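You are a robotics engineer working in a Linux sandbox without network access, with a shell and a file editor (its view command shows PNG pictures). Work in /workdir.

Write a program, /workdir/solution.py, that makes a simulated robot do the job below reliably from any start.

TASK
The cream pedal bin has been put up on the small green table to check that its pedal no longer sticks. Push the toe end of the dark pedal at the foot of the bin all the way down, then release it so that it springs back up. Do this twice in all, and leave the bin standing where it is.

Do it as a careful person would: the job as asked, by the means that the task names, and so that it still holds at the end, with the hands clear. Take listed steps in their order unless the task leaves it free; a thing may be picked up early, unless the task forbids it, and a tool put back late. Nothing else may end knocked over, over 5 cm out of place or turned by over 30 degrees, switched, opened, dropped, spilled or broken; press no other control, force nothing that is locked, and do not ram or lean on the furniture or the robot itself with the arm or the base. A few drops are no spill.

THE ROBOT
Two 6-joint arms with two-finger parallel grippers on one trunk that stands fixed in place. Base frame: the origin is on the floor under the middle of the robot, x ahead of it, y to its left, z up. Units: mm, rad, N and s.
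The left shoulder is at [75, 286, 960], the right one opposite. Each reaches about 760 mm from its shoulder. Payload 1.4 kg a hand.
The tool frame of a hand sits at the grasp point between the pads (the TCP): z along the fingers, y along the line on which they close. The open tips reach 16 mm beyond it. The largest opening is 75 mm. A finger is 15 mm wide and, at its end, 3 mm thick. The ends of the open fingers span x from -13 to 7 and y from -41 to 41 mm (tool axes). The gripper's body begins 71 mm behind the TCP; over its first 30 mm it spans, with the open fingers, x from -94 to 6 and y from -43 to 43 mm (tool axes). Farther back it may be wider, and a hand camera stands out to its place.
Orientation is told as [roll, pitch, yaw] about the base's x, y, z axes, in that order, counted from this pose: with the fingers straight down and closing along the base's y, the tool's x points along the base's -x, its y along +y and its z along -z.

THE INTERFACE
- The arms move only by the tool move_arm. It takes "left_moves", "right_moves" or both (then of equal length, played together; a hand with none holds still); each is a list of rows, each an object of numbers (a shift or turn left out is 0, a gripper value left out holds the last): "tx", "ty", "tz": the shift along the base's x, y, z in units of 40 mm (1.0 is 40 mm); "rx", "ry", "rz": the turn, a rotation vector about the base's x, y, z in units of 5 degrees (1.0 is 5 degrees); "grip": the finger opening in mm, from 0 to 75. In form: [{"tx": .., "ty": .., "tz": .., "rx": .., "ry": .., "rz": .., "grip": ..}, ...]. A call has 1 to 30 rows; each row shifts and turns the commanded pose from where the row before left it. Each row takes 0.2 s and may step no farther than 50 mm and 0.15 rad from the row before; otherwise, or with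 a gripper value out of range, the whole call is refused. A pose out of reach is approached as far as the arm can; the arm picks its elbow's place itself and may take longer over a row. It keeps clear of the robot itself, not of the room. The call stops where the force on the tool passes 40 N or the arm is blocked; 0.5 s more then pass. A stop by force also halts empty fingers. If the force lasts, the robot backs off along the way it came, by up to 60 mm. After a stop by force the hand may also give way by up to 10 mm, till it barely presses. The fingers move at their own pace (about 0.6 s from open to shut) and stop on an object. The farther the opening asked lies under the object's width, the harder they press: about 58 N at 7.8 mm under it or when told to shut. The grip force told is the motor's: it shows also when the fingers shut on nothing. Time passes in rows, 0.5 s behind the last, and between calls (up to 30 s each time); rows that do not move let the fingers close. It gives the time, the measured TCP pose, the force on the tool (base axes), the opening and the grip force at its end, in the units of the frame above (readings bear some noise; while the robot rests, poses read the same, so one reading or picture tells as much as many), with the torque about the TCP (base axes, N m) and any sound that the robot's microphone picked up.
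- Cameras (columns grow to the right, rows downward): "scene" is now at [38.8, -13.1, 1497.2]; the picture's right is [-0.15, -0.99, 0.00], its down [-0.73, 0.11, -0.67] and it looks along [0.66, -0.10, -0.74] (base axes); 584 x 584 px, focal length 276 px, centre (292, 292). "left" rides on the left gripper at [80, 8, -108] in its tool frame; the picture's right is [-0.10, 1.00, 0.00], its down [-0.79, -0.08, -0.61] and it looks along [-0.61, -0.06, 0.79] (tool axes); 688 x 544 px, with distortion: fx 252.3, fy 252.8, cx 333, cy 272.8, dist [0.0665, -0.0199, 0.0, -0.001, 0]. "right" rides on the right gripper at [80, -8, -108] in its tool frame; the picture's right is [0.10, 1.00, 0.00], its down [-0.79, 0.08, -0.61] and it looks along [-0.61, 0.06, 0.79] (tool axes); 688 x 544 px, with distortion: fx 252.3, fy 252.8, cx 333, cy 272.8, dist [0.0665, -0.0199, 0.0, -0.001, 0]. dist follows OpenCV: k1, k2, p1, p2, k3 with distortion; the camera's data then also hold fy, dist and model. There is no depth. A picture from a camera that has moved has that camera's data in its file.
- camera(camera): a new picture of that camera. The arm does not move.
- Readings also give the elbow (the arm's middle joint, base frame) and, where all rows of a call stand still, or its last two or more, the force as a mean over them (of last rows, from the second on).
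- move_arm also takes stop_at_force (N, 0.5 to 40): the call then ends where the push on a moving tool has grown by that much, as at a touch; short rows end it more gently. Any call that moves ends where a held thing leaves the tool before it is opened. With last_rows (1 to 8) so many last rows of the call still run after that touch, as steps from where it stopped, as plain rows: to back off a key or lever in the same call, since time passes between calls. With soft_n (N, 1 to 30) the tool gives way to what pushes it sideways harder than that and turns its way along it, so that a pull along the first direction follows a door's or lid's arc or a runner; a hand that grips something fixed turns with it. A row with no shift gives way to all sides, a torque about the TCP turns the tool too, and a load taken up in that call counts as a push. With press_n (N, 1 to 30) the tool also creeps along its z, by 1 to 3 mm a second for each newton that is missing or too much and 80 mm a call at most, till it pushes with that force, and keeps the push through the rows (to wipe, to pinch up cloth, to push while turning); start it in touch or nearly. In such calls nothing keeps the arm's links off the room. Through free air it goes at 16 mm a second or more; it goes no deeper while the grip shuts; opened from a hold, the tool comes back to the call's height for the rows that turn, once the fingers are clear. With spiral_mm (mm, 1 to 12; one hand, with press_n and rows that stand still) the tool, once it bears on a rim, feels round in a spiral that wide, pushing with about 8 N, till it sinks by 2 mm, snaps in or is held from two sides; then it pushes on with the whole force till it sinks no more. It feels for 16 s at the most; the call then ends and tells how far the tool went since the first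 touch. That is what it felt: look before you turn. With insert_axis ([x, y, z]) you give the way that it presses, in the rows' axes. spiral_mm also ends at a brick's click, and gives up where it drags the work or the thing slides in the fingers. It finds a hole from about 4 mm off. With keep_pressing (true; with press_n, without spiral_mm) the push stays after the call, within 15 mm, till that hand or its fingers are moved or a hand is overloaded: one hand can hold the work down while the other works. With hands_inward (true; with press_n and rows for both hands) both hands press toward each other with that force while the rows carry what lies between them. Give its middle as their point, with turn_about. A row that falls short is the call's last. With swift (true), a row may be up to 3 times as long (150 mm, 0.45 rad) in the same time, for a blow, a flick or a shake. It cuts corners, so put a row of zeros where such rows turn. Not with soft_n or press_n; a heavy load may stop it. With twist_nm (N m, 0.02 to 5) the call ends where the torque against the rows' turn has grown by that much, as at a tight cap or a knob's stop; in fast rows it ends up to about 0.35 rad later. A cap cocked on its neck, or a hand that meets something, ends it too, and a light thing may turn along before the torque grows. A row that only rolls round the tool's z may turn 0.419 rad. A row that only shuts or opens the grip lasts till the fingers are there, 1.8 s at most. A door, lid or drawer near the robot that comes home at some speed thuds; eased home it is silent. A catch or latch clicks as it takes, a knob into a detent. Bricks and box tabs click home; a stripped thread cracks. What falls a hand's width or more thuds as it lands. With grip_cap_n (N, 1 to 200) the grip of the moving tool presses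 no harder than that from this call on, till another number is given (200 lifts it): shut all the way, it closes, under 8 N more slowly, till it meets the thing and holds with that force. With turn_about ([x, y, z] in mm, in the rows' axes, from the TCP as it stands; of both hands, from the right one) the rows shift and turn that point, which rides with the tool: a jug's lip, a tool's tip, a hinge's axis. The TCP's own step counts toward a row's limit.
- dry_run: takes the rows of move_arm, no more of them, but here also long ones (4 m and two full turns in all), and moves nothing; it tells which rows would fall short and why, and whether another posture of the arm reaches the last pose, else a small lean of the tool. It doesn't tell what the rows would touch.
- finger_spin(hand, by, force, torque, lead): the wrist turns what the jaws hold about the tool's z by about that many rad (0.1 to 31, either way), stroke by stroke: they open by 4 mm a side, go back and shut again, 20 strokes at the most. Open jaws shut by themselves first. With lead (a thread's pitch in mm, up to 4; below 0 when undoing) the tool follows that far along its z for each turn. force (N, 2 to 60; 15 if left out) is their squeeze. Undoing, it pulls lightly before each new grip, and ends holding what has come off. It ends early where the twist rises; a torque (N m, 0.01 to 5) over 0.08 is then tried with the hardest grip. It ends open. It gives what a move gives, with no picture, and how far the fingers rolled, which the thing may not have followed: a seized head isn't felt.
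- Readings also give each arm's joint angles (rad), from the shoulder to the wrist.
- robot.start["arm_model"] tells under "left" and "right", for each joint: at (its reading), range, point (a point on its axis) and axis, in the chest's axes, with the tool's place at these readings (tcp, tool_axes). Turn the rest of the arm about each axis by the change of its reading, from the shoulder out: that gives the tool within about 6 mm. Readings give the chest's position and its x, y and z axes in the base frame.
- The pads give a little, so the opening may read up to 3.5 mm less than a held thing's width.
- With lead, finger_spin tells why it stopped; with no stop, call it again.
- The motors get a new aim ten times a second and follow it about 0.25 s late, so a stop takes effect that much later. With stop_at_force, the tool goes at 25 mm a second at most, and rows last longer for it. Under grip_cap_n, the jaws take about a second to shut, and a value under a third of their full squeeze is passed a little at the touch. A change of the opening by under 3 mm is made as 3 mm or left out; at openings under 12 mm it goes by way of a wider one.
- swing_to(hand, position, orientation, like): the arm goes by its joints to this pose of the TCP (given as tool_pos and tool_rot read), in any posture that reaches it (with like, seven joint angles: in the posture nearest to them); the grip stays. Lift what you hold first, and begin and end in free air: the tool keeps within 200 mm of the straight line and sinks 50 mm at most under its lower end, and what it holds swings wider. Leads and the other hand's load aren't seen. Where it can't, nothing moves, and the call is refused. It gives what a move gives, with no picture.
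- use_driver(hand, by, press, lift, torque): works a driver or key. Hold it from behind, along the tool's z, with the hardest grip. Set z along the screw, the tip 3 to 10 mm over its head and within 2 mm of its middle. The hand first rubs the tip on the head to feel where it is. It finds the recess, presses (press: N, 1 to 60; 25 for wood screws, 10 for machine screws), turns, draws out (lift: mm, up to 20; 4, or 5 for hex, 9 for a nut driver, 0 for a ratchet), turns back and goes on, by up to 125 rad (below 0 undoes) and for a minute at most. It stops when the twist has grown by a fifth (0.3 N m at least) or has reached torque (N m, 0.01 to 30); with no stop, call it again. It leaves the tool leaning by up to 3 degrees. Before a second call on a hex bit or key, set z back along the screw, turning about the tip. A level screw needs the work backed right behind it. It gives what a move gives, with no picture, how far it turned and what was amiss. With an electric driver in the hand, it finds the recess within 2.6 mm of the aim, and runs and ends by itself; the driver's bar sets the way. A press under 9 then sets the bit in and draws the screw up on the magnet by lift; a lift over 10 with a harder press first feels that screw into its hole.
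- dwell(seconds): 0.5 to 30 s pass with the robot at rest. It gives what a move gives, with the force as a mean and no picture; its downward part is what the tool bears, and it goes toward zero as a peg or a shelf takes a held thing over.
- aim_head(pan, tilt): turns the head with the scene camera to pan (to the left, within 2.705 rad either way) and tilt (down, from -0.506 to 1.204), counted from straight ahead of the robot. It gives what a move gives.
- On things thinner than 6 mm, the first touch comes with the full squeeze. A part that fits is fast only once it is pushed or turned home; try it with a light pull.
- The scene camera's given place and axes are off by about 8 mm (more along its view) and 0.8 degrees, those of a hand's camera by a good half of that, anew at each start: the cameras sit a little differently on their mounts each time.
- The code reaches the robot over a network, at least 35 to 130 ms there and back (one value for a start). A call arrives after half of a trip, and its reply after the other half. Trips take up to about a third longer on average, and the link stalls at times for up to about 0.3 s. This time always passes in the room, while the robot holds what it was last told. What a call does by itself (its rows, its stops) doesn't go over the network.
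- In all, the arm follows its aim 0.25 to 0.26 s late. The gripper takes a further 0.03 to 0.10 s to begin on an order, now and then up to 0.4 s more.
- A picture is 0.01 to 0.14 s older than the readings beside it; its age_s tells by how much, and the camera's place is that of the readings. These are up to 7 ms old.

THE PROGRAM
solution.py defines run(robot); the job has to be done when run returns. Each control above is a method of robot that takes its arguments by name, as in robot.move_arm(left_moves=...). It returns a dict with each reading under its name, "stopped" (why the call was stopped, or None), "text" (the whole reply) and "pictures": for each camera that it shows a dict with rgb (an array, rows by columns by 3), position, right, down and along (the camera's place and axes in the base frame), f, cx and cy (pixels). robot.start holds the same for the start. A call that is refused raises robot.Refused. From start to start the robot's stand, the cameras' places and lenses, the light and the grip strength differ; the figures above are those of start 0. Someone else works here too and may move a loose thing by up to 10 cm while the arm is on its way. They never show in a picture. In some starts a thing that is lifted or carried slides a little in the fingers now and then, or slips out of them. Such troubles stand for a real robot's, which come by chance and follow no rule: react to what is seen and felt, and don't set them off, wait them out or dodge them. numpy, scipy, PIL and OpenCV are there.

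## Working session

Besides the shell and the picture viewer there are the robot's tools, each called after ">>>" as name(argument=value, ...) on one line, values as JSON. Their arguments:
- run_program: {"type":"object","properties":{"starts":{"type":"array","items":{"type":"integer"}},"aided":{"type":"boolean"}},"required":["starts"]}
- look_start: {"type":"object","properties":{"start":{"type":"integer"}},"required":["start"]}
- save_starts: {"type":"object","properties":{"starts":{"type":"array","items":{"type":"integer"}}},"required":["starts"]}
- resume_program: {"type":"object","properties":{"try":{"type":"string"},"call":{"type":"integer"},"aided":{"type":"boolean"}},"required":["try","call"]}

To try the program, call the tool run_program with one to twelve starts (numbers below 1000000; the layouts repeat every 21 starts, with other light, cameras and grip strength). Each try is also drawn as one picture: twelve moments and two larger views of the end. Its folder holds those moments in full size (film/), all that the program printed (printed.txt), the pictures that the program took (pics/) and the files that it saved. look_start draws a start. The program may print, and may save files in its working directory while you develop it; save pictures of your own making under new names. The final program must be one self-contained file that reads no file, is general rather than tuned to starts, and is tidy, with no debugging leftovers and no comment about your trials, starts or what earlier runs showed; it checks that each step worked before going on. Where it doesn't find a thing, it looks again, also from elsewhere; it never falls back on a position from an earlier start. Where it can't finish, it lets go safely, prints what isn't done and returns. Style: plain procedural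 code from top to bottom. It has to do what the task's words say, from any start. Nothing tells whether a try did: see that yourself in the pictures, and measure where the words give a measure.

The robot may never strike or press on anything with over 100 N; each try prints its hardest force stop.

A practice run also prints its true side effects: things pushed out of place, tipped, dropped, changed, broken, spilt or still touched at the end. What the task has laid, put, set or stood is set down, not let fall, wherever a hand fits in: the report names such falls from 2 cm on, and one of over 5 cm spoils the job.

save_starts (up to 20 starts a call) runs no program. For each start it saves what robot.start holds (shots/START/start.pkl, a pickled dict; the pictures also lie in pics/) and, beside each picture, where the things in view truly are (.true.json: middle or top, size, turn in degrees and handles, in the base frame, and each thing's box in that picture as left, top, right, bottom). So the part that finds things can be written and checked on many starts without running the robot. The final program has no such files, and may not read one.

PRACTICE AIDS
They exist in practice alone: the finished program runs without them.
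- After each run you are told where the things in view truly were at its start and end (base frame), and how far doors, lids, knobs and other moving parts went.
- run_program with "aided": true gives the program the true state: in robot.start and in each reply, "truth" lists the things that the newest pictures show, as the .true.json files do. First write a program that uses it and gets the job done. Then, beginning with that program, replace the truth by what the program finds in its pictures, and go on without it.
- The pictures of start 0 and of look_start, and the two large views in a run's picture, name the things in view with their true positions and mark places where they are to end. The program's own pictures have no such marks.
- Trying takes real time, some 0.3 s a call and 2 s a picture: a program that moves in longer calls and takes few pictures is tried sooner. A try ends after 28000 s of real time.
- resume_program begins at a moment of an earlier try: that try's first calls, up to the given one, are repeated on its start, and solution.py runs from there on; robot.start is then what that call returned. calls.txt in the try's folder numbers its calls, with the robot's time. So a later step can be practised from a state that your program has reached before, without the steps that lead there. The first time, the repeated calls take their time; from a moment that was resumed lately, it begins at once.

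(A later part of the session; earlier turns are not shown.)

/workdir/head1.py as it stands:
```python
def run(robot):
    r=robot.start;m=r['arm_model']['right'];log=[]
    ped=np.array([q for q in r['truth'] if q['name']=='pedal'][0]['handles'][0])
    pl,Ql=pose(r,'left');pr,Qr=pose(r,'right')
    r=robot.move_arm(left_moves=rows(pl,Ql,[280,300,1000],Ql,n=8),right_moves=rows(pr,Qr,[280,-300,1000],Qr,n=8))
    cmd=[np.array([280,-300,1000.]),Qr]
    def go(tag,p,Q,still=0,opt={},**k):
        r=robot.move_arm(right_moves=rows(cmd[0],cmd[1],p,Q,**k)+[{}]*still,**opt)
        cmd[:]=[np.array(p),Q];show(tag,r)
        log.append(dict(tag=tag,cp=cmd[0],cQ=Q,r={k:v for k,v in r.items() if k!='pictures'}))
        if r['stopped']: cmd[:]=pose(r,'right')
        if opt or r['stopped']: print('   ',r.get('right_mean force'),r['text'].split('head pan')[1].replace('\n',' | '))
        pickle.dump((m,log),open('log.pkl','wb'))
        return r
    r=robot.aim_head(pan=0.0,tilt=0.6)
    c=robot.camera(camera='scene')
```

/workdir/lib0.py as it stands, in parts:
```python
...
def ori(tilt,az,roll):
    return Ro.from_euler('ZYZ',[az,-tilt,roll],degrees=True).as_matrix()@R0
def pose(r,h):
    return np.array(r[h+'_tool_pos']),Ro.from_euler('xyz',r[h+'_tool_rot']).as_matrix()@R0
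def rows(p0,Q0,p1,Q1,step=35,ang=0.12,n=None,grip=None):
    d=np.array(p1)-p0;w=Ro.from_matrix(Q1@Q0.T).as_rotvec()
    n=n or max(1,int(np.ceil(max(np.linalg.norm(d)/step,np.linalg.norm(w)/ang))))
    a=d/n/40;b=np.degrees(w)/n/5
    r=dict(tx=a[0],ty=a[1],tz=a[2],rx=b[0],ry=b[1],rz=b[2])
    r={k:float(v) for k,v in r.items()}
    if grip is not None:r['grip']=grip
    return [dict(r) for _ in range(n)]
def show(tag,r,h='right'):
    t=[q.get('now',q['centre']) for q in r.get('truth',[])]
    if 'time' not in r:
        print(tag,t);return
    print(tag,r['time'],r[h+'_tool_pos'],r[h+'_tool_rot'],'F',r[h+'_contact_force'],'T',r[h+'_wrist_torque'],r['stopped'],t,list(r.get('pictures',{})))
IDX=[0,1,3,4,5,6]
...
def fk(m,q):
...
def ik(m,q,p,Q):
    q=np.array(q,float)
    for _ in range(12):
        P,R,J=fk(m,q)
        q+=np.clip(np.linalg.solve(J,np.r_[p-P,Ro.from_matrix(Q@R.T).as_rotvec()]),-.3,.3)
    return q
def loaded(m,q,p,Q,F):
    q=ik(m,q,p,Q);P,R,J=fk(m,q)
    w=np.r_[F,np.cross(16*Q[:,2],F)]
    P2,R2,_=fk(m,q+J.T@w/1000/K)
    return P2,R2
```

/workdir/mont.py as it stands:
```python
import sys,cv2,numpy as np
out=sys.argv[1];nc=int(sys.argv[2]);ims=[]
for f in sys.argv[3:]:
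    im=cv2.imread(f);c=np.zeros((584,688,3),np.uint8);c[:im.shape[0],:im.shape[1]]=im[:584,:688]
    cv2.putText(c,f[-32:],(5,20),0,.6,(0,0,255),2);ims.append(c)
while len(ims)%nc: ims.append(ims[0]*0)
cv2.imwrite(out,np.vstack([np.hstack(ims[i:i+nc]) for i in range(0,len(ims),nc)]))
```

```bash
cd /workdir; cat lib0.py head1.py - > solution.py <<'E'
    Q=ori(42,20,90)
    r=go('far',ped+[-110,-40,90],Q,grip=0)
    goal=ped-16*Q[:,2]+[0,0,0]
    for Fm in (18,):
        r=go('near',goal+[0,0,25],Q,step=20)
        r=go('touch',goal+[0,0,-15],Q,step=8)
        p,_=pose(r,'right');q=np.array(r['right_joint angles'])[IDX]
        R=[];a,b=cmd
        for s in list(np.linspace(0.1,1,10))+[1]*8+list(np.linspace(0.9,0,10)):
            cp,cQ=loaded(m,q,np.r_[goal[:2],p[2]-26*s],Q,np.array([0,0,-Fm*s]))
            R+=rows(a,b,cp,cQ,n=1);a,b=cp,cQ
        r=robot.move_arm(right_moves=R);show('cyc',r);print(r['text'])
        robot.camera(camera='scene');robot.camera(camera='right')
        r=robot.dwell(seconds=1);show('dw',r)
E
```

```text
(no output)
```

>>> run_program(starts=[0], aided=true)

```text
start 0: the program ran to its end; ended at 19 s after 10 calls; force stops 0; side effects: none; picture: runs/009_start0/film.png
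truly, at the start (base frame, mm): pedal middle [620.0, -50.0, 839.0], turned to -0.0 degrees (shut 0.0, open 6.0)
truly, at the end (base frame, mm): pedal middle [620.0, -50.0, 839.0], turned to -0.0 degrees (shut 0.0, open 6.0); pedal bin middle [770.0, -50.0, 972.0], turned -90.0 degrees; pedal bin lid middle [769.0, -50.0, 1163.0], turned to -0.0 degrees (shut 0.0, open 94.0)
truly, parts that move: pedal turns from 0 (shut) to 6 (open) degrees: -0 at the start, -0 to 2.9 on the way, -0 at the end; pedal bin lid turns from 0 (shut) to 94 (open) degrees: -0 at the start, -0 to 36 on the way, -0 at the end
far 7.5 [508.2, -89.8, 939.6] [-0.744, -0.007, 1.907] F [-1.5, -1.3, 2.1] T [-0.04, 0.05, -0.1] None [-0.0, [770.0, -50.0, 972.0], -0.0] []
near 9.2 [606.0, -51.5, 884.7] [-0.742, -0.004, 1.913] F [-9.2, -3.5, -0.1] T [0.07, -0.09, -0.07] None [-0.0, [770.0, -50.0, 972.0], -0.0] []
touch 10.8 [608.9, -49.9, 851.1] [-0.748, -0.004, 1.913] F [2.3, 1.3, 2.8] T [-0.03, 0.09, -0.02] None [-0.0, [770.0, -50.0, 972.0], -0.0] []
cyc 17.1 [605.5, -52.6, 839.4] [-0.715, 0.002, 1.923] F [4.8, 3.3, -1.6] T [-0.02, 0.09, 0.08] None [2.9, [770.0, -50.0, 972.0]] []
time: 17.1
left_tool_pos: [280.4, 300.3, 999.4]
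left_tool_rot: [-0.002, 0.005, 0.0]
left_contact_force: [2.0, -0.4, 0.4]
left_wrist_torque: [0.06, 0.02, 0.04]
left_grip_width: 75.0
left_grasp_force: 0.0
left_joint angles: [-0.002, -0.023, 0.0, 1.773, 1.398, 1.569, -0.002]
left_elbow: [73.9, 300.1, 1224.1]
right_tool_pos: [605.5, -52.6, 839.4]
right_tool_rot: [-0.715, 0.002, 1.923]
right_contact_force: [4.8, 3.3, -1.6]
right_wrist_torque: [-0.02, 0.09, 0.08]
right_grip_width: 0.0
right_grasp_force: 44.2
right_joint angles: [0.531, 0.866, 0.0, 1.396, 0.173, 1.689, -1.436]
right_elbow: [251.1, -188.1, 1131.0]
right joints allow a turn about the tool's z of: [3.491, -0.524]
chest position: [-0.1, -0.0, 960.1]
chest axes: [[1.0, 0.0, 0.0], [0.0, 1.0, 0.0], [0.0, 0.0, 1.0]]
head pan, tilt: [-0.002, 0.6]
heard: click
dw 18.9 [608.1, -51.8, 851.1] [-0.738, 0.004, 1.918] F [-1.7, -0.7, -0.5] T [-0.01, -0.06, 0.01] None [-0.0, [770.0, -50.0, 972.0], -0.0] []
```

View /workdir/runs/009_start0/film.png

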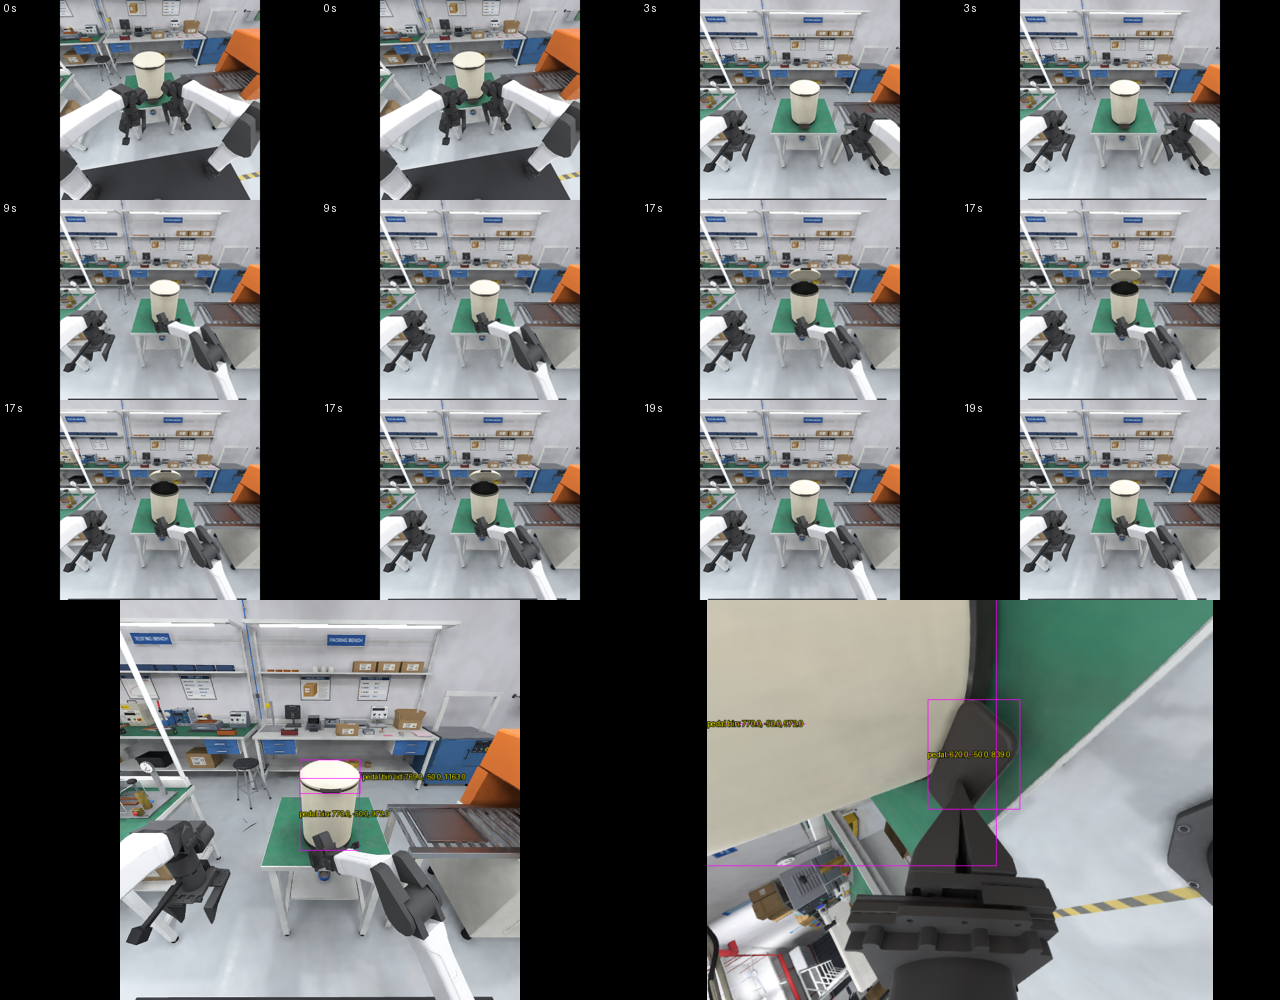

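```bash
cd /workdir; P=runs/009_start0/pics; ls $P runs/009_start0/film; python mont.py m.png 2 $(ls $P/*scene.png | tail -1) $(ls $P/*right.png | tail -1)
```

```text
runs/009_start0/film:
00_0s.png
01_0s.png
02_3s.png
03_3s.png
04_9s.png
05_9s.png
06_17s.png
07_17s.png
08_17s.png
09_17s.png
10_19s.png
11_19s.png

runs/009_start0/pics:
000_left.json
000_left.png
000_right.json
000_right.png
000_scene.json
000_scene.png
003_scene.json
003_scene.png
010_scene.json
010_scene.png
011_right.json
011_right.png
```

View /workdir/m.png

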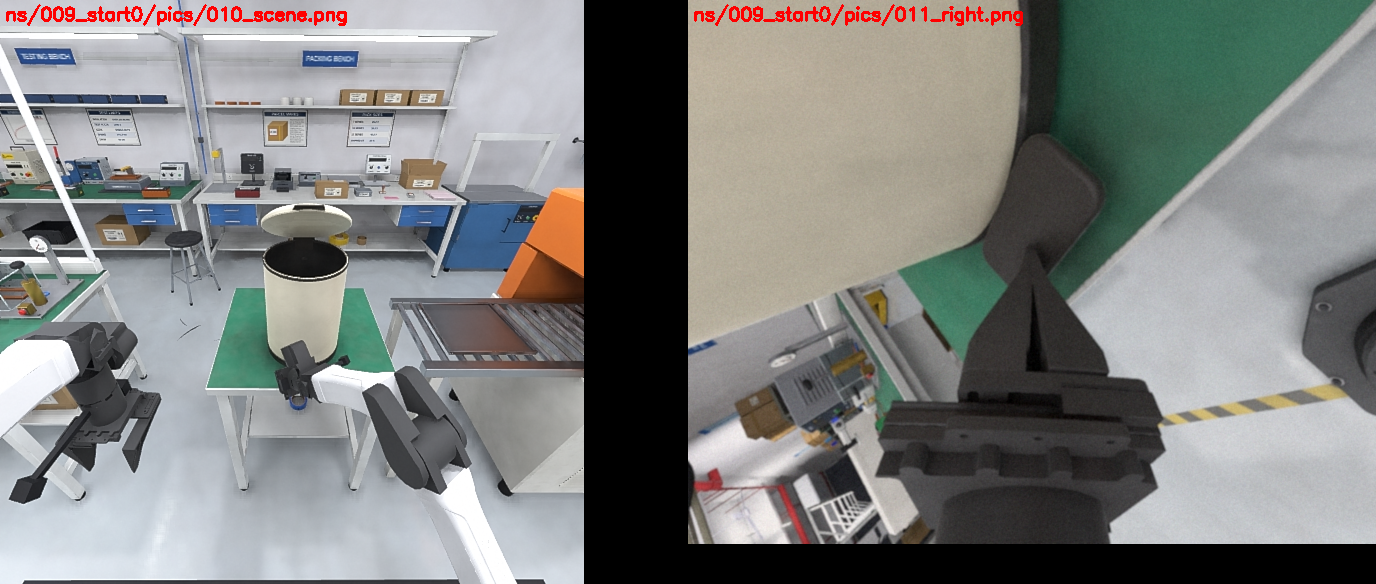

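```bash
cd /workdir; cat lib0.py head1.py - > solution.py <<'E'
    Q=ori(42,20,90)
    r=go('far',ped+[-110,-40,90],Q,grip=0)
    goal=ped-16*Q[:,2]+[0,0,0]
    r=go('near',goal+[0,0,25],Q,step=20)
    for Fm,hold in ((18,8),(13,8),(15,8),(24,3)):
        r=go('touch',goal+[0,0,-15],Q,step=8)
        p,_=pose(r,'right');q=np.array(r['right_joint angles'])[IDX]
        R=[];a,b=cmd
        prof=[(Fm*s,26*s) for s in np.linspace(0.1,1,10)]+[(Fm,26)]*hold+[(f,26) for f in np.linspace(Fm,8,6)[1:]]
        for F,dz in prof:
            cp,cQ=loaded(m,q,np.r_[goal[:2],p[2]-dz],Q,np.array([0,0,-F]))
            R+=rows(a,b,cp,cQ,n=1);a,b=cp,cQ
        r=robot.move_arm(right_moves=R);show('cyc%d'%Fm,r);print(r['text'].split('head pan')[1].replace('\n',' | '),list(r)[-6:])
        cmd[:]=pose(r,'right') if r['stopped'] else (a,b)
        c=robot.camera(camera='scene');show('c',c);robot.camera(camera='right')
        r=robot.dwell(seconds=1);show('dw',r)
        for F in (6,4,2,0):
            if r['stopped']:break
            p2,_=pose(r,'right')
            cp,cQ=loaded(m,q,np.r_[goal[:2],p2[2]],Q,np.array([0,0,-F]))
            r=go('U%d'%F,cp,cQ,step=15,still=2);print(r['text'].split('head pan')[1].replace('\n',' | '))
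        r=go('near',goal+[0,0,30],Q,step=8,still=5);print(r['text'].split('head pan')[1].replace('\n',' | '))
E
```

```text
(no output)
```

>>> run_program(starts=[0], aided=true)

```text
start 0: the program ran to its end; ended at 75 s after 42 calls; force stops 0; side effects: none; picture: runs/010_start0/film.png
truly, at the start (base frame, mm): pedal middle [620.0, -50.0, 839.0], turned to -0.0 degrees (shut 0.0, open 6.0)
truly, at the end (base frame, mm): pedal middle [620.0, -50.0, 839.0], turned to -0.0 degrees (shut 0.0, open 6.0); pedal bin middle [770.0, -50.0, 972.0], turned -90.0 degrees; pedal bin lid middle [769.0, -50.0, 1163.0], turned to -0.0 degrees (shut 0.0, open 94.0)
truly, parts that move: pedal turns from 0 (shut) to 6 (open) degrees: -0 at the start, -0 to 6.5 on the way, -0 at the end; pedal bin lid turns from 0 (shut) to 94 (open) degrees: -0 at the start, -0 to 37.7 on the way, -0 at the end
.794, 0.002, 1.927] F [-1.4, -0.4, 2.9] T [0.04, -0.03, 0.01] stopped in row 7 (right hand): the arm was blocked (hand on something outside); the commanded pose is now the measured one [3.6, [770.0, -50.0, 972.0], 37.7] []
    [1.28, 0.54, 4.22] , tilt: [-0.002, 0.6] | stops so far: 2 | stopped in row 7 (right hand): the arm was blocked (hand on something outside); the commanded pose is now the measured one
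, tilt: [-0.002, 0.6] | stops so far: 2 | stopped in row 7 (right hand): the arm was blocked (hand on something outside); the commanded pose is now the measured one
near 58.8 [598.0, -57.2, 865.1] [-0.675, 0.003, 1.929] F [-0.2, 0.5, -2.4] T [0.03, -0.06, 0.05] None [-0.0, [770.0, -50.0, 972.0], -0.0] []
, tilt: [-0.002, 0.6] | heard: thud | stops so far: 2
touch 60.6 [604.4, -53.0, 850.6] [-0.726, -0.003, 1.926] F [-0.2, -0.1, 3.8] T [-0.05, 0.12, 0.02] None [0.0, [770.0, -50.0, 972.0], -0.0] []
cyc24 63.7 [609.9, -52.5, 826.2] [-0.742, 0.014, 1.921] F [-6.0, -2.3, 2.1] T [0.04, -0.04, -0.08] stopped in row 13 (right hand): the arm was blocked (hand on something outside); the commanded pose is now the measured one [5.5, [770.0, -50.0, 972.0]] []
, tilt: [-0.002, 0.6] | heard: click | stops so far: 3 | stopped in row 13 (right hand): the arm was blocked (hand on something outside); the commanded pose is now the measured one ['head pan, tilt', 'heard', 'stops so far', 'stopped in row 13 (right hand)', 'truth', 'pictures']
c [6.0, [770.0, -50.0, 972.0]]
dw 65.5 [607.0, -53.2, 824.2] [-0.719, 0.012, 1.925] F [-6.7, -3.3, 2.9] T [0.06, -0.12, 0.05] None [5.9, [770.0, -50.0, 972.0]] []
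U6 67.5 [605.8, -53.8, 821.1] [-0.703, 0.003, 1.929] F [-1.9, -1.1, 8.3] T [-0.03, -0.18, -0.02] None [6.1, [770.0, -50.0, 972.0]] []
, tilt: [-0.002, 0.6] | stops so far: 3
U4 68.8 [606.1, -53.4, 821.4] [-0.707, 0.003, 1.929] F [-2.0, -0.9, 6.8] T [-0.01, -0.07, -0.02] None [6.2, [770.0, -50.0, 972.0]] []
, tilt: [-0.002, 0.6] | stops so far: 3
U2 70.2 [606.4, -53.3, 822.0] [-0.709, 0.004, 1.927] F [-1.5, -0.2, 4.1] T [-0.04, -0.04, -0.03] None [6.2, [770.0, -50.0, 972.0]] []
, tilt: [-0.002, 0.6] | stops so far: 3
U0 71.6 [607.1, -53.5, 822.8] [-0.712, 0.003, 1.927] F [-1.6, -1.1, 2.5] T [0.02, -0.11, 0.03] None [6.2, [770.0, -50.0, 972.0]] []
, tilt: [-0.002, 0.6] | stops so far: 3
near 74.8 [591.7, -60.5, 853.1] [-0.625, 0.003, 1.932] F [0.1, 0.1, -3.2] T [-0.04, -0.03, 0.03] None [-0.0, [770.0, -50.0, 972.0], -0.0] []
, tilt: [-0.002, 0.6] | heard: thud | stops so far: 3
```

```bash
cd /workdir; cut -c1-220 $(ls -d runs/* | tail -1)/printed.txt
```

```text
far 7.5 [508.2, -89.8, 939.6] [-0.744, -0.007, 1.907] F [-1.5, -1.3, 2.1] T [-0.04, 0.05, -0.1] None [-0.0, [770.0, -50.0, 972.0], -0.0] []
near 9.2 [606.0, -51.5, 884.7] [-0.742, -0.004, 1.913] F [-9.2, -3.5, -0.1] T [0.07, -0.09, -0.07] None [-0.0, [770.0, -50.0, 972.0], -0.0] []
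touch 10.8 [608.9, -49.9, 851.1] [-0.748, -0.004, 1.913] F [2.3, 1.3, 2.8] T [-0.03, 0.09, -0.02] None [-0.0, [770.0, -50.0, 972.0], -0.0] []
cyc18 16.1 [607.4, -50.2, 819.4] [-0.729, -0.002, 1.923] F [-1.3, -0.1, 6.8] T [-0.01, -0.17, -0.04] None [6.5, [770.0, -50.0, 972.0]] []
, tilt: [-0.002, 0.6] | heard: click ['chest position', 'chest axes', 'head pan, tilt', 'heard', 'truth', 'pictures']
c [6.5, [770.0, -50.0, 972.0]]
dw 17.8 [607.5, -50.1, 819.5] [-0.731, -0.002, 1.923] F [0.4, 0.5, 6.9] T [0.05, -0.19, -0.06] None [6.5, [770.0, -50.0, 972.0]] []
U6 19.1 [608.4, -49.7, 820.1] [-0.737, -0.002, 1.922] F [-1.0, -0.2, 5.5] T [0.09, -0.12, 0.0] None [6.5, [770.0, -50.0, 972.0]] []
, tilt: [-0.002, 0.6]
U4 20.5 [608.5, -49.9, 820.8] [-0.743, -0.002, 1.922] F [-0.4, 0.7, 4.8] T [0.09, -0.09, -0.04] None [6.5, [770.0, -50.0, 972.0]] []
, tilt: [-0.002, 0.6]
U2 21.9 [608.8, -49.9, 821.7] [-0.742, 0.0, 1.922] F [-0.3, 0.7, 1.0] T [0.05, -0.04, 0.0] None [6.5, [770.0, -50.0, 972.0]] []
, tilt: [-0.002, 0.6]
U0 23.3 [609.4, -50.4, 822.6] [-0.747, 0.0, 1.92] F [2.5, 2.6, 0.8] T [-0.04, 0.04, -0.02] None [6.5, [770.0, -50.0, 972.0]] []
, tilt: [-0.002, 0.6]
near 26.6 [605.2, -52.9, 872.8] [-0.714, 0.005, 1.922] F [-1.1, 0.2, -1.3] T [0.0, -0.05, -0.01] None [-0.0, [770.0, -50.0, 972.0], -0.0] []
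, tilt: [-0.002, 0.6] | heard: thud
touch 28.4 [609.9, -50.2, 851.0] [-0.749, -0.002, 1.92] F [-0.6, 0.4, 1.9] T [-0.05, 0.06, -0.01] None [-0.0, [770.0, -50.0, 972.0], -0.0] []
cyc13 33.7 [607.8, -50.1, 825.6] [-0.74, -0.005, 1.922] F [-3.9, -1.4, 8.6] T [-0.01, -0.12, -0.06] None [5.0, [770.0, -50.0, 972.0]] []
, tilt: [-0.002, 0.6] | heard: click ['chest position', 'chest axes', 'head pan, tilt', 'heard', 'truth', 'pictures']
c [5.0, [770.0, -50.0, 972.0]]
dw 35.4 [607.9, -50.3, 825.8] [-0.74, -0.005, 1.922] F [-2.0, -0.9, 6.3] T [0.03, -0.15, -0.05] None [5.1, [770.0, -50.0, 972.0]] []
U6 36.8 [608.3, -50.2, 826.5] [-0.743, -0.005, 1.92] F [1.5, 1.1, 6.3] T [0.07, -0.11, 0.03] None [5.1, [770.0, -50.0, 972.0]] []
, tilt: [-0.002, 0.6]
U4 38.1 [609.0, -50.2, 827.6] [-0.743, -0.003, 1.92] F [-0.3, 1.5, 4.9] T [0.07, -0.07, 0.02] None [5.0, [770.0, -50.0, 972.0]] []
, tilt: [-0.002, 0.6]
U2 39.5 [609.4, -50.2, 829.0] [-0.743, -0.003, 1.92] F [-2.9, -2.3, 2.4] T [0.1, -0.11, -0.01] None [4.8, [770.0, -50.0, 972.0]] []
, tilt: [-0.002, 0.6]
U0 40.9 [612.7, -49.3, 840.5] [-0.764, 0.002, 1.913] F [-3.5, -0.6, 2.9] T [0.13, 0.06, 0.03] None [2.2, [770.0, -50.0, 972.0], 23.0] []
, tilt: [-0.002, 0.6]
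near 44.1 [605.9, -53.5, 872.5] [-0.714, 0.009, 1.916] F [0.1, 0.5, -2.6] T [-0.01, -0.06, -0.04] None [-0.0, [770.0, -50.0, 972.0], -0.0] []
, tilt: [-0.002, 0.6] | heard: thud
touch 45.9 [610.3, -50.8, 850.7] [-0.747, 0.001, 1.916] F [-1.4, 0.1, 2.4] T [-0.04, 0.09, -0.03] None [-0.0, [770.0, -50.0, 972.0], -0.0] []
cyc15 51.6 [614.7, -48.1, 827.5] [-0.779, -0.002, 1.923] F [-0.4, 0.7, -0.2] T [0.0, -0.07, -0.08] stopped in row 23 (right hand): the arm was blocked (hand on something outside); the commanded pose is now the measured o
, tilt: [-0.002, 0.6] | heard: click | stops so far: 1 | stopped in row 23 (right hand): the arm was blocked (hand on something outside); the commanded pose is now the measured one ['head pan, tilt', 'heard', 'stops so f
c [5.4, [770.0, -50.0, 972.0]]
dw 53.4 [614.6, -48.2, 827.7] [-0.777, -0.002, 1.923] F [-1.2, -0.2, 1.7] T [0.09, -0.1, 0.04] None [5.2, [770.0, -50.0, 972.0]] []
U6 55.9 [619.1, -46.4, 834.6] [-0.794, 0.002, 1.927] F [-1.4, -0.4, 2.9] T [0.04, -0.03, 0.01] stopped in row 7 (right hand): the arm was blocked (hand on something outside); the commanded pose is now the measured one [3
    [1.28, 0.54, 4.22] , tilt: [-0.002, 0.6] | stops so far: 2 | stopped in row 7 (right hand): the arm was blocked (hand on something outside); the commanded pose is now the measured one
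, tilt: [-0.002, 0.6] | stops so far: 2 | stopped in row 7 (right hand): the arm was blocked (hand on something outside); the commanded pose is now the measured one
near 58.8 [598.0, -57.2, 865.1] [-0.675, 0.003, 1.929] F [-0.2, 0.5, -2.4] T [0.03, -0.06, 0.05] None [-0.0, [770.0, -50.0, 972.0], -0.0] []
, tilt: [-0.002, 0.6] | heard: thud | stops so far: 2
touch 60.6 [604.4, -53.0, 850.6] [-0.726, -0.003, 1.926] F [-0.2, -0.1, 3.8] T [-0.05, 0.12, 0.02] None [0.0, [770.0, -50.0, 972.0], -0.0] []
cyc24 63.7 [609.9, -52.5, 826.2] [-0.742, 0.014, 1.921] F [-6.0, -2.3, 2.1] T [0.04, -0.04, -0.08] stopped in row 13 (right hand): the arm was blocked (hand on something outside); the commanded pose is now the measured o
, tilt: [-0.002, 0.6] | heard: click | stops so far: 3 | stopped in row 13 (right hand): the arm was blocked (hand on something outside); the commanded pose is now the measured one ['head pan, tilt', 'heard', 'stops so f
c [6.0, [770.0, -50.0, 972.0]]
dw 65.5 [607.0, -53.2, 824.2] [-0.719, 0.012, 1.925] F [-6.7, -3.3, 2.9] T [0.06, -0.12, 0.05] None [5.9, [770.0, -50.0, 972.0]] []
U6 67.5 [605.8, -53.8, 821.1] [-0.703, 0.003, 1.929] F [-1.9, -1.1, 8.3] T [-0.03, -0.18, -0.02] None [6.1, [770.0, -50.0, 972.0]] []
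, tilt: [-0.002, 0.6] | stops so far: 3
U4 68.8 [606.1, -53.4, 821.4] [-0.707, 0.003, 1.929] F [-2.0, -0.9, 6.8] T [-0.01, -0.07, -0.02] None [6.2, [770.0, -50.0, 972.0]] []
, tilt: [-0.002, 0.6] | stops so far: 3
U2 70.2 [606.4, -53.3, 822.0] [-0.709, 0.004, 1.927] F [-1.5, -0.2, 4.1] T [-0.04, -0.04, -0.03] None [6.2, [770.0, -50.0, 972.0]] []
, tilt: [-0.002, 0.6] | stops so far: 3
U0 71.6 [607.1, -53.5, 822.8] [-0.712, 0.003, 1.927] F [-1.6, -1.1, 2.5] T [0.02, -0.11, 0.03] None [6.2, [770.0, -50.0, 972.0]] []
, tilt: [-0.002, 0.6] | stops so far: 3
near 74.8 [591.7, -60.5, 853.1] [-0.625, 0.003, 1.932] F [0.1, 0.1, -3.2] T [-0.04, -0.03, 0.03] None [-0.0, [770.0, -50.0, 972.0], -0.0] []
, tilt: [-0.002, 0.6] | heard: thud | stops so far: 3
```

```bash
cd /workdir; cat > opt.py <<'E'
import pickle,numpy as np
from lib0 import *
np.set_printoptions(precision=3,suppress=True,linewidth=220)
m=pickle.load(open('shots/0/start.pkl','rb'))['arm_model']['right']
q0=np.array([0.531, 0.866, 1.396, 0.173, 1.689, -1.436])
for ped in ([617,-50,830],[617,0,830],[567,0,830]):
  for tilt,roll in ((42,90),(36,90),(36,60),(50,90)):
    for al in (0,15,25):
        Q=ori(tilt,22,roll);p=np.array(ped)-16*Q[:,2];q=ik(m,q0,p,Q);P,R,J=fk(m,q)
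        t=np.tan(np.radians(al))
        F=np.array([t*np.cos(.4),t*np.sin(.4),-1])*10
        cp,cQ=loaded(m,q,p,Q,F)
        dq=ik(m,q,cp,cQ)-q
        print(ped,tilt,roll,al,'err/10N',(cp-p).round(),round(np.linalg.norm(cp-p)),'rot',round(Ro.from_matrix(cQ@Q.T).magnitude(),2),dq,'elbow',q[2].round(2))
E
python opt.py
```

```text
[617, -50, 830] 42 90 0 err/10N [-56. -23. -80.] 101 rot 0.29 [-0.     0.073  0.049  0.164 -0.045  0.029] elbow 1.43
[617, -50, 830] 42 90 15 err/10N [-42. -15. -70.] 83 rot 0.23 [-0.     0.069  0.039  0.113 -0.05   0.021] elbow 1.43
[617, -50, 830] 42 90 25 err/10N [-33.  -9. -61.] 70 rot 0.18 [-0.001  0.066  0.031  0.076 -0.054  0.014] elbow 1.43
[617, -50, 830] 36 90 0 err/10N [-53. -21. -75.] 94 rot 0.27 [ 0.     0.073  0.048  0.144 -0.047  0.026] elbow 1.26
[617, -50, 830] 36 90 15 err/10N [-38. -13. -65.] 76 rot 0.2 [-0.     0.069  0.038  0.088 -0.05   0.016] elbow 1.26
[617, -50, 830] 36 90 25 err/10N [-28.  -6. -56.] 63 rot 0.15 [-0.001  0.066  0.031  0.047 -0.053  0.009] elbow 1.26
[617, -50, 830] 36 60 0 err/10N [-50. -19. -70.] 88 rot 0.25 [-0.     0.074  0.047  0.127 -0.039  0.022] elbow 1.09
[617, -50, 830] 36 60 15 err/10N [-35. -11. -60.] 70 rot 0.18 [-0.     0.069  0.037  0.069 -0.042  0.014] elbow 1.09
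[617, -50, 830] 36 60 25 err/10N [-23.  -5. -52.] 58 rot 0.13 [-0.001  0.066  0.03   0.025 -0.044  0.008] elbow 1.09
[617, -50, 830] 50 90 0 err/10N [-57. -25. -88.] 108 rot 0.31 [ 0.     0.073  0.049  0.188 -0.041  0.034] elbow 1.61
[617, -50, 830] 50 90 15 err/10N [-46. -18. -77.] 91 rot 0.26 [-0.     0.069  0.039  0.144 -0.048  0.026] elbow 1.61
[617, -50, 830] 50 90 25 err/10N [-37. -12. -69.] 79 rot 0.22 [-0.001  0.066  0.031  0.112 -0.053  0.021] elbow 1.61
[617, 0, 830] 42 90 0 err/10N [-53. -26. -83.] 102 rot 0.29 [-0.     0.076  0.049  0.158 -0.052  0.029] elbow 1.23
[617, 0, 830] 42 90 15 err/10N [-40. -18. -73.] 85 rot 0.22 [-0.002  0.072  0.04   0.108 -0.055  0.021] elbow 1.23
[617, 0, 830] 42 90 25 err/10N [-31. -12. -65.] 73 rot 0.18 [-0.003  0.069  0.033  0.071 -0.057  0.014] elbow 1.23
[617, 0, 830] 36 90 0 err/10N [-50. -23. -78.] 95 rot 0.27 [-0.     0.076  0.048  0.138 -0.054  0.026] elbow 1.02
[617, 0, 830] 36 90 15 err/10N [-36. -15. -68.] 78 rot 0.2 [-0.002  0.072  0.039  0.083 -0.054  0.016] elbow 1.02
[617, 0, 830] 36 90 25 err/10N [-26.  -9. -60.] 66 rot 0.15 [-0.003  0.069  0.033  0.043 -0.055  0.009] elbow 1.02
[617, 0, 830] 36 60 0 err/10N [-47. -21. -73.] 89 rot 0.25 [ 0.     0.076  0.047  0.123 -0.045  0.022] elbow 0.81
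[617, 0, 830] 36 60 15 err/10N [-32. -13. -64.] 73 rot 0.18 [-0.002  0.072  0.039  0.065 -0.045  0.014] elbow 0.81
[617, 0, 830] 36 60 25 err/10N [-22.  -8. -56.] 61 rot 0.13 [-0.003  0.069  0.033  0.022 -0.044  0.008] elbow 0.81
[617, 0, 830] 50 90 0 err/10N [-54. -28. -91.] 109 rot 0.31 [ 0.     0.076  0.05   0.182 -0.049  0.034] elbow 1.43
[617, 0, 830] 50 90 15 err/10N [-43. -21. -80.] 93 rot 0.25 [-0.002  0.072  0.04   0.139 -0.054  0.026] elbow 1.43
[617, 0, 830] 50 90 25 err/10N [-35. -16. -72.] 81 rot 0.21 [-0.003  0.069  0.033  0.107 -0.057  0.021] elbow 1.43
[567, 0, 830] 42 90 0 err/10N [-50. -27. -75.] 94 rot 0.27 [ 0.     0.071  0.047  0.153 -0.057  0.029] elbow 1.51
[567, 0, 830] 42 90 15 err/10N [-37. -19. -65.] 77 rot 0.21 [-0.003  0.066  0.037  0.104 -0.058  0.021] elbow 1.51
[567, 0, 830] 42 90 25 err/10N [-28. -13. -56.] 64 rot 0.17 [-0.005  0.063  0.029  0.067 -0.059  0.014] elbow 1.51
[567, 0, 830] 36 90 0 err/10N [-48. -25. -70.] 88 rot 0.25 [-0.     0.071  0.046  0.134 -0.058  0.026] elbow 1.36
[567, 0, 830] 36 90 15 err/10N [-34. -16. -60.] 71 rot 0.19 [-0.003  0.066  0.036  0.08  -0.057  0.016] elbow 1.36
[567, 0, 830] 36 90 25 err/10N [-24. -10. -52.] 58 rot 0.14 [-0.005  0.063  0.029  0.04  -0.056  0.009] elbow 1.36
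[567, 0, 830] 36 60 0 err/10N [-46. -23. -65.] 83 rot 0.24 [ 0.     0.071  0.045  0.12  -0.048  0.022] elbow 1.22
[567, 0, 830] 36 60 15 err/10N [-31. -15. -56.] 65 rot 0.17 [-0.003  0.067  0.035  0.062 -0.046  0.014] elbow 1.22
[567, 0, 830] 36 60 25 err/10N [-20.  -8. -48.] 53 rot 0.12 [-0.005  0.063  0.028  0.019 -0.045  0.008] elbow 1.22
[567, 0, 830] 50 90 0 err/10N [-51. -29. -82.] 100 rot 0.29 [ 0.     0.07   0.047  0.177 -0.054  0.034] elbow 1.68
[567, 0, 830] 50 90 15 err/10N [-40. -22. -71.] 84 rot 0.24 [-0.003  0.066  0.037  0.134 -0.058  0.026] elbow 1.68
[567, 0, 830] 50 90 25 err/10N [-32. -16. -63.] 73 rot 0.2 [-0.005  0.063  0.029  0.102 -0.061  0.021] elbow 1.68
```

```bash
cd /workdir; cat lib0.py head1.py - > solution.py <<'E'
    Q=ori(42,20,90)
    r=go('far',ped+[-110,-40,90],Q,grip=0)
    goal=ped-16*Q[:,2]+[0,0,0]
    r=go('near',goal+[0,0,25],Q,step=20)
    r=go('touch',goal+[0,0,-15],Q,step=8)
    p,_=pose(r,'right');q=np.array(r['right_joint angles'])[IDX]
    u=np.array([0.25,0.1,-1]);F0=0;d0=0
    for Fm in (7,10,13,16,19,22,25,28):
        R=[];a,b=cmd
        p1,_=pose(r,'right');d0=p[2]-p1[2]
        prof=[(F0+(Fm-F0)*s,d0+(29-d0)*s) for s in np.linspace(0,1,9)[1:]]+[(Fm,29)]*8+[(f,29) for f in np.linspace(Fm,2,7)[1:]]
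        for F,dz in prof:
            cp,cQ=loaded(m,q,np.r_[goal[:2],p[2]-dz],Q,u*F)
            R+=rows(a,b,cp,cQ,n=1);a,b=cp,cQ
        F0=2
        r=robot.move_arm(right_moves=R);show('cyc%d'%Fm,r);print('   ',r.get('heard'))
        cmd[:]=pose(r,'right') if r['stopped'] else (a,b)
        if r['stopped']:break
    c=robot.camera(camera='scene');robot.camera(camera='right')
    r=go('up',goal+[0,0,40],Q,step=8,still=5)
E
```

```text
(no output)
```

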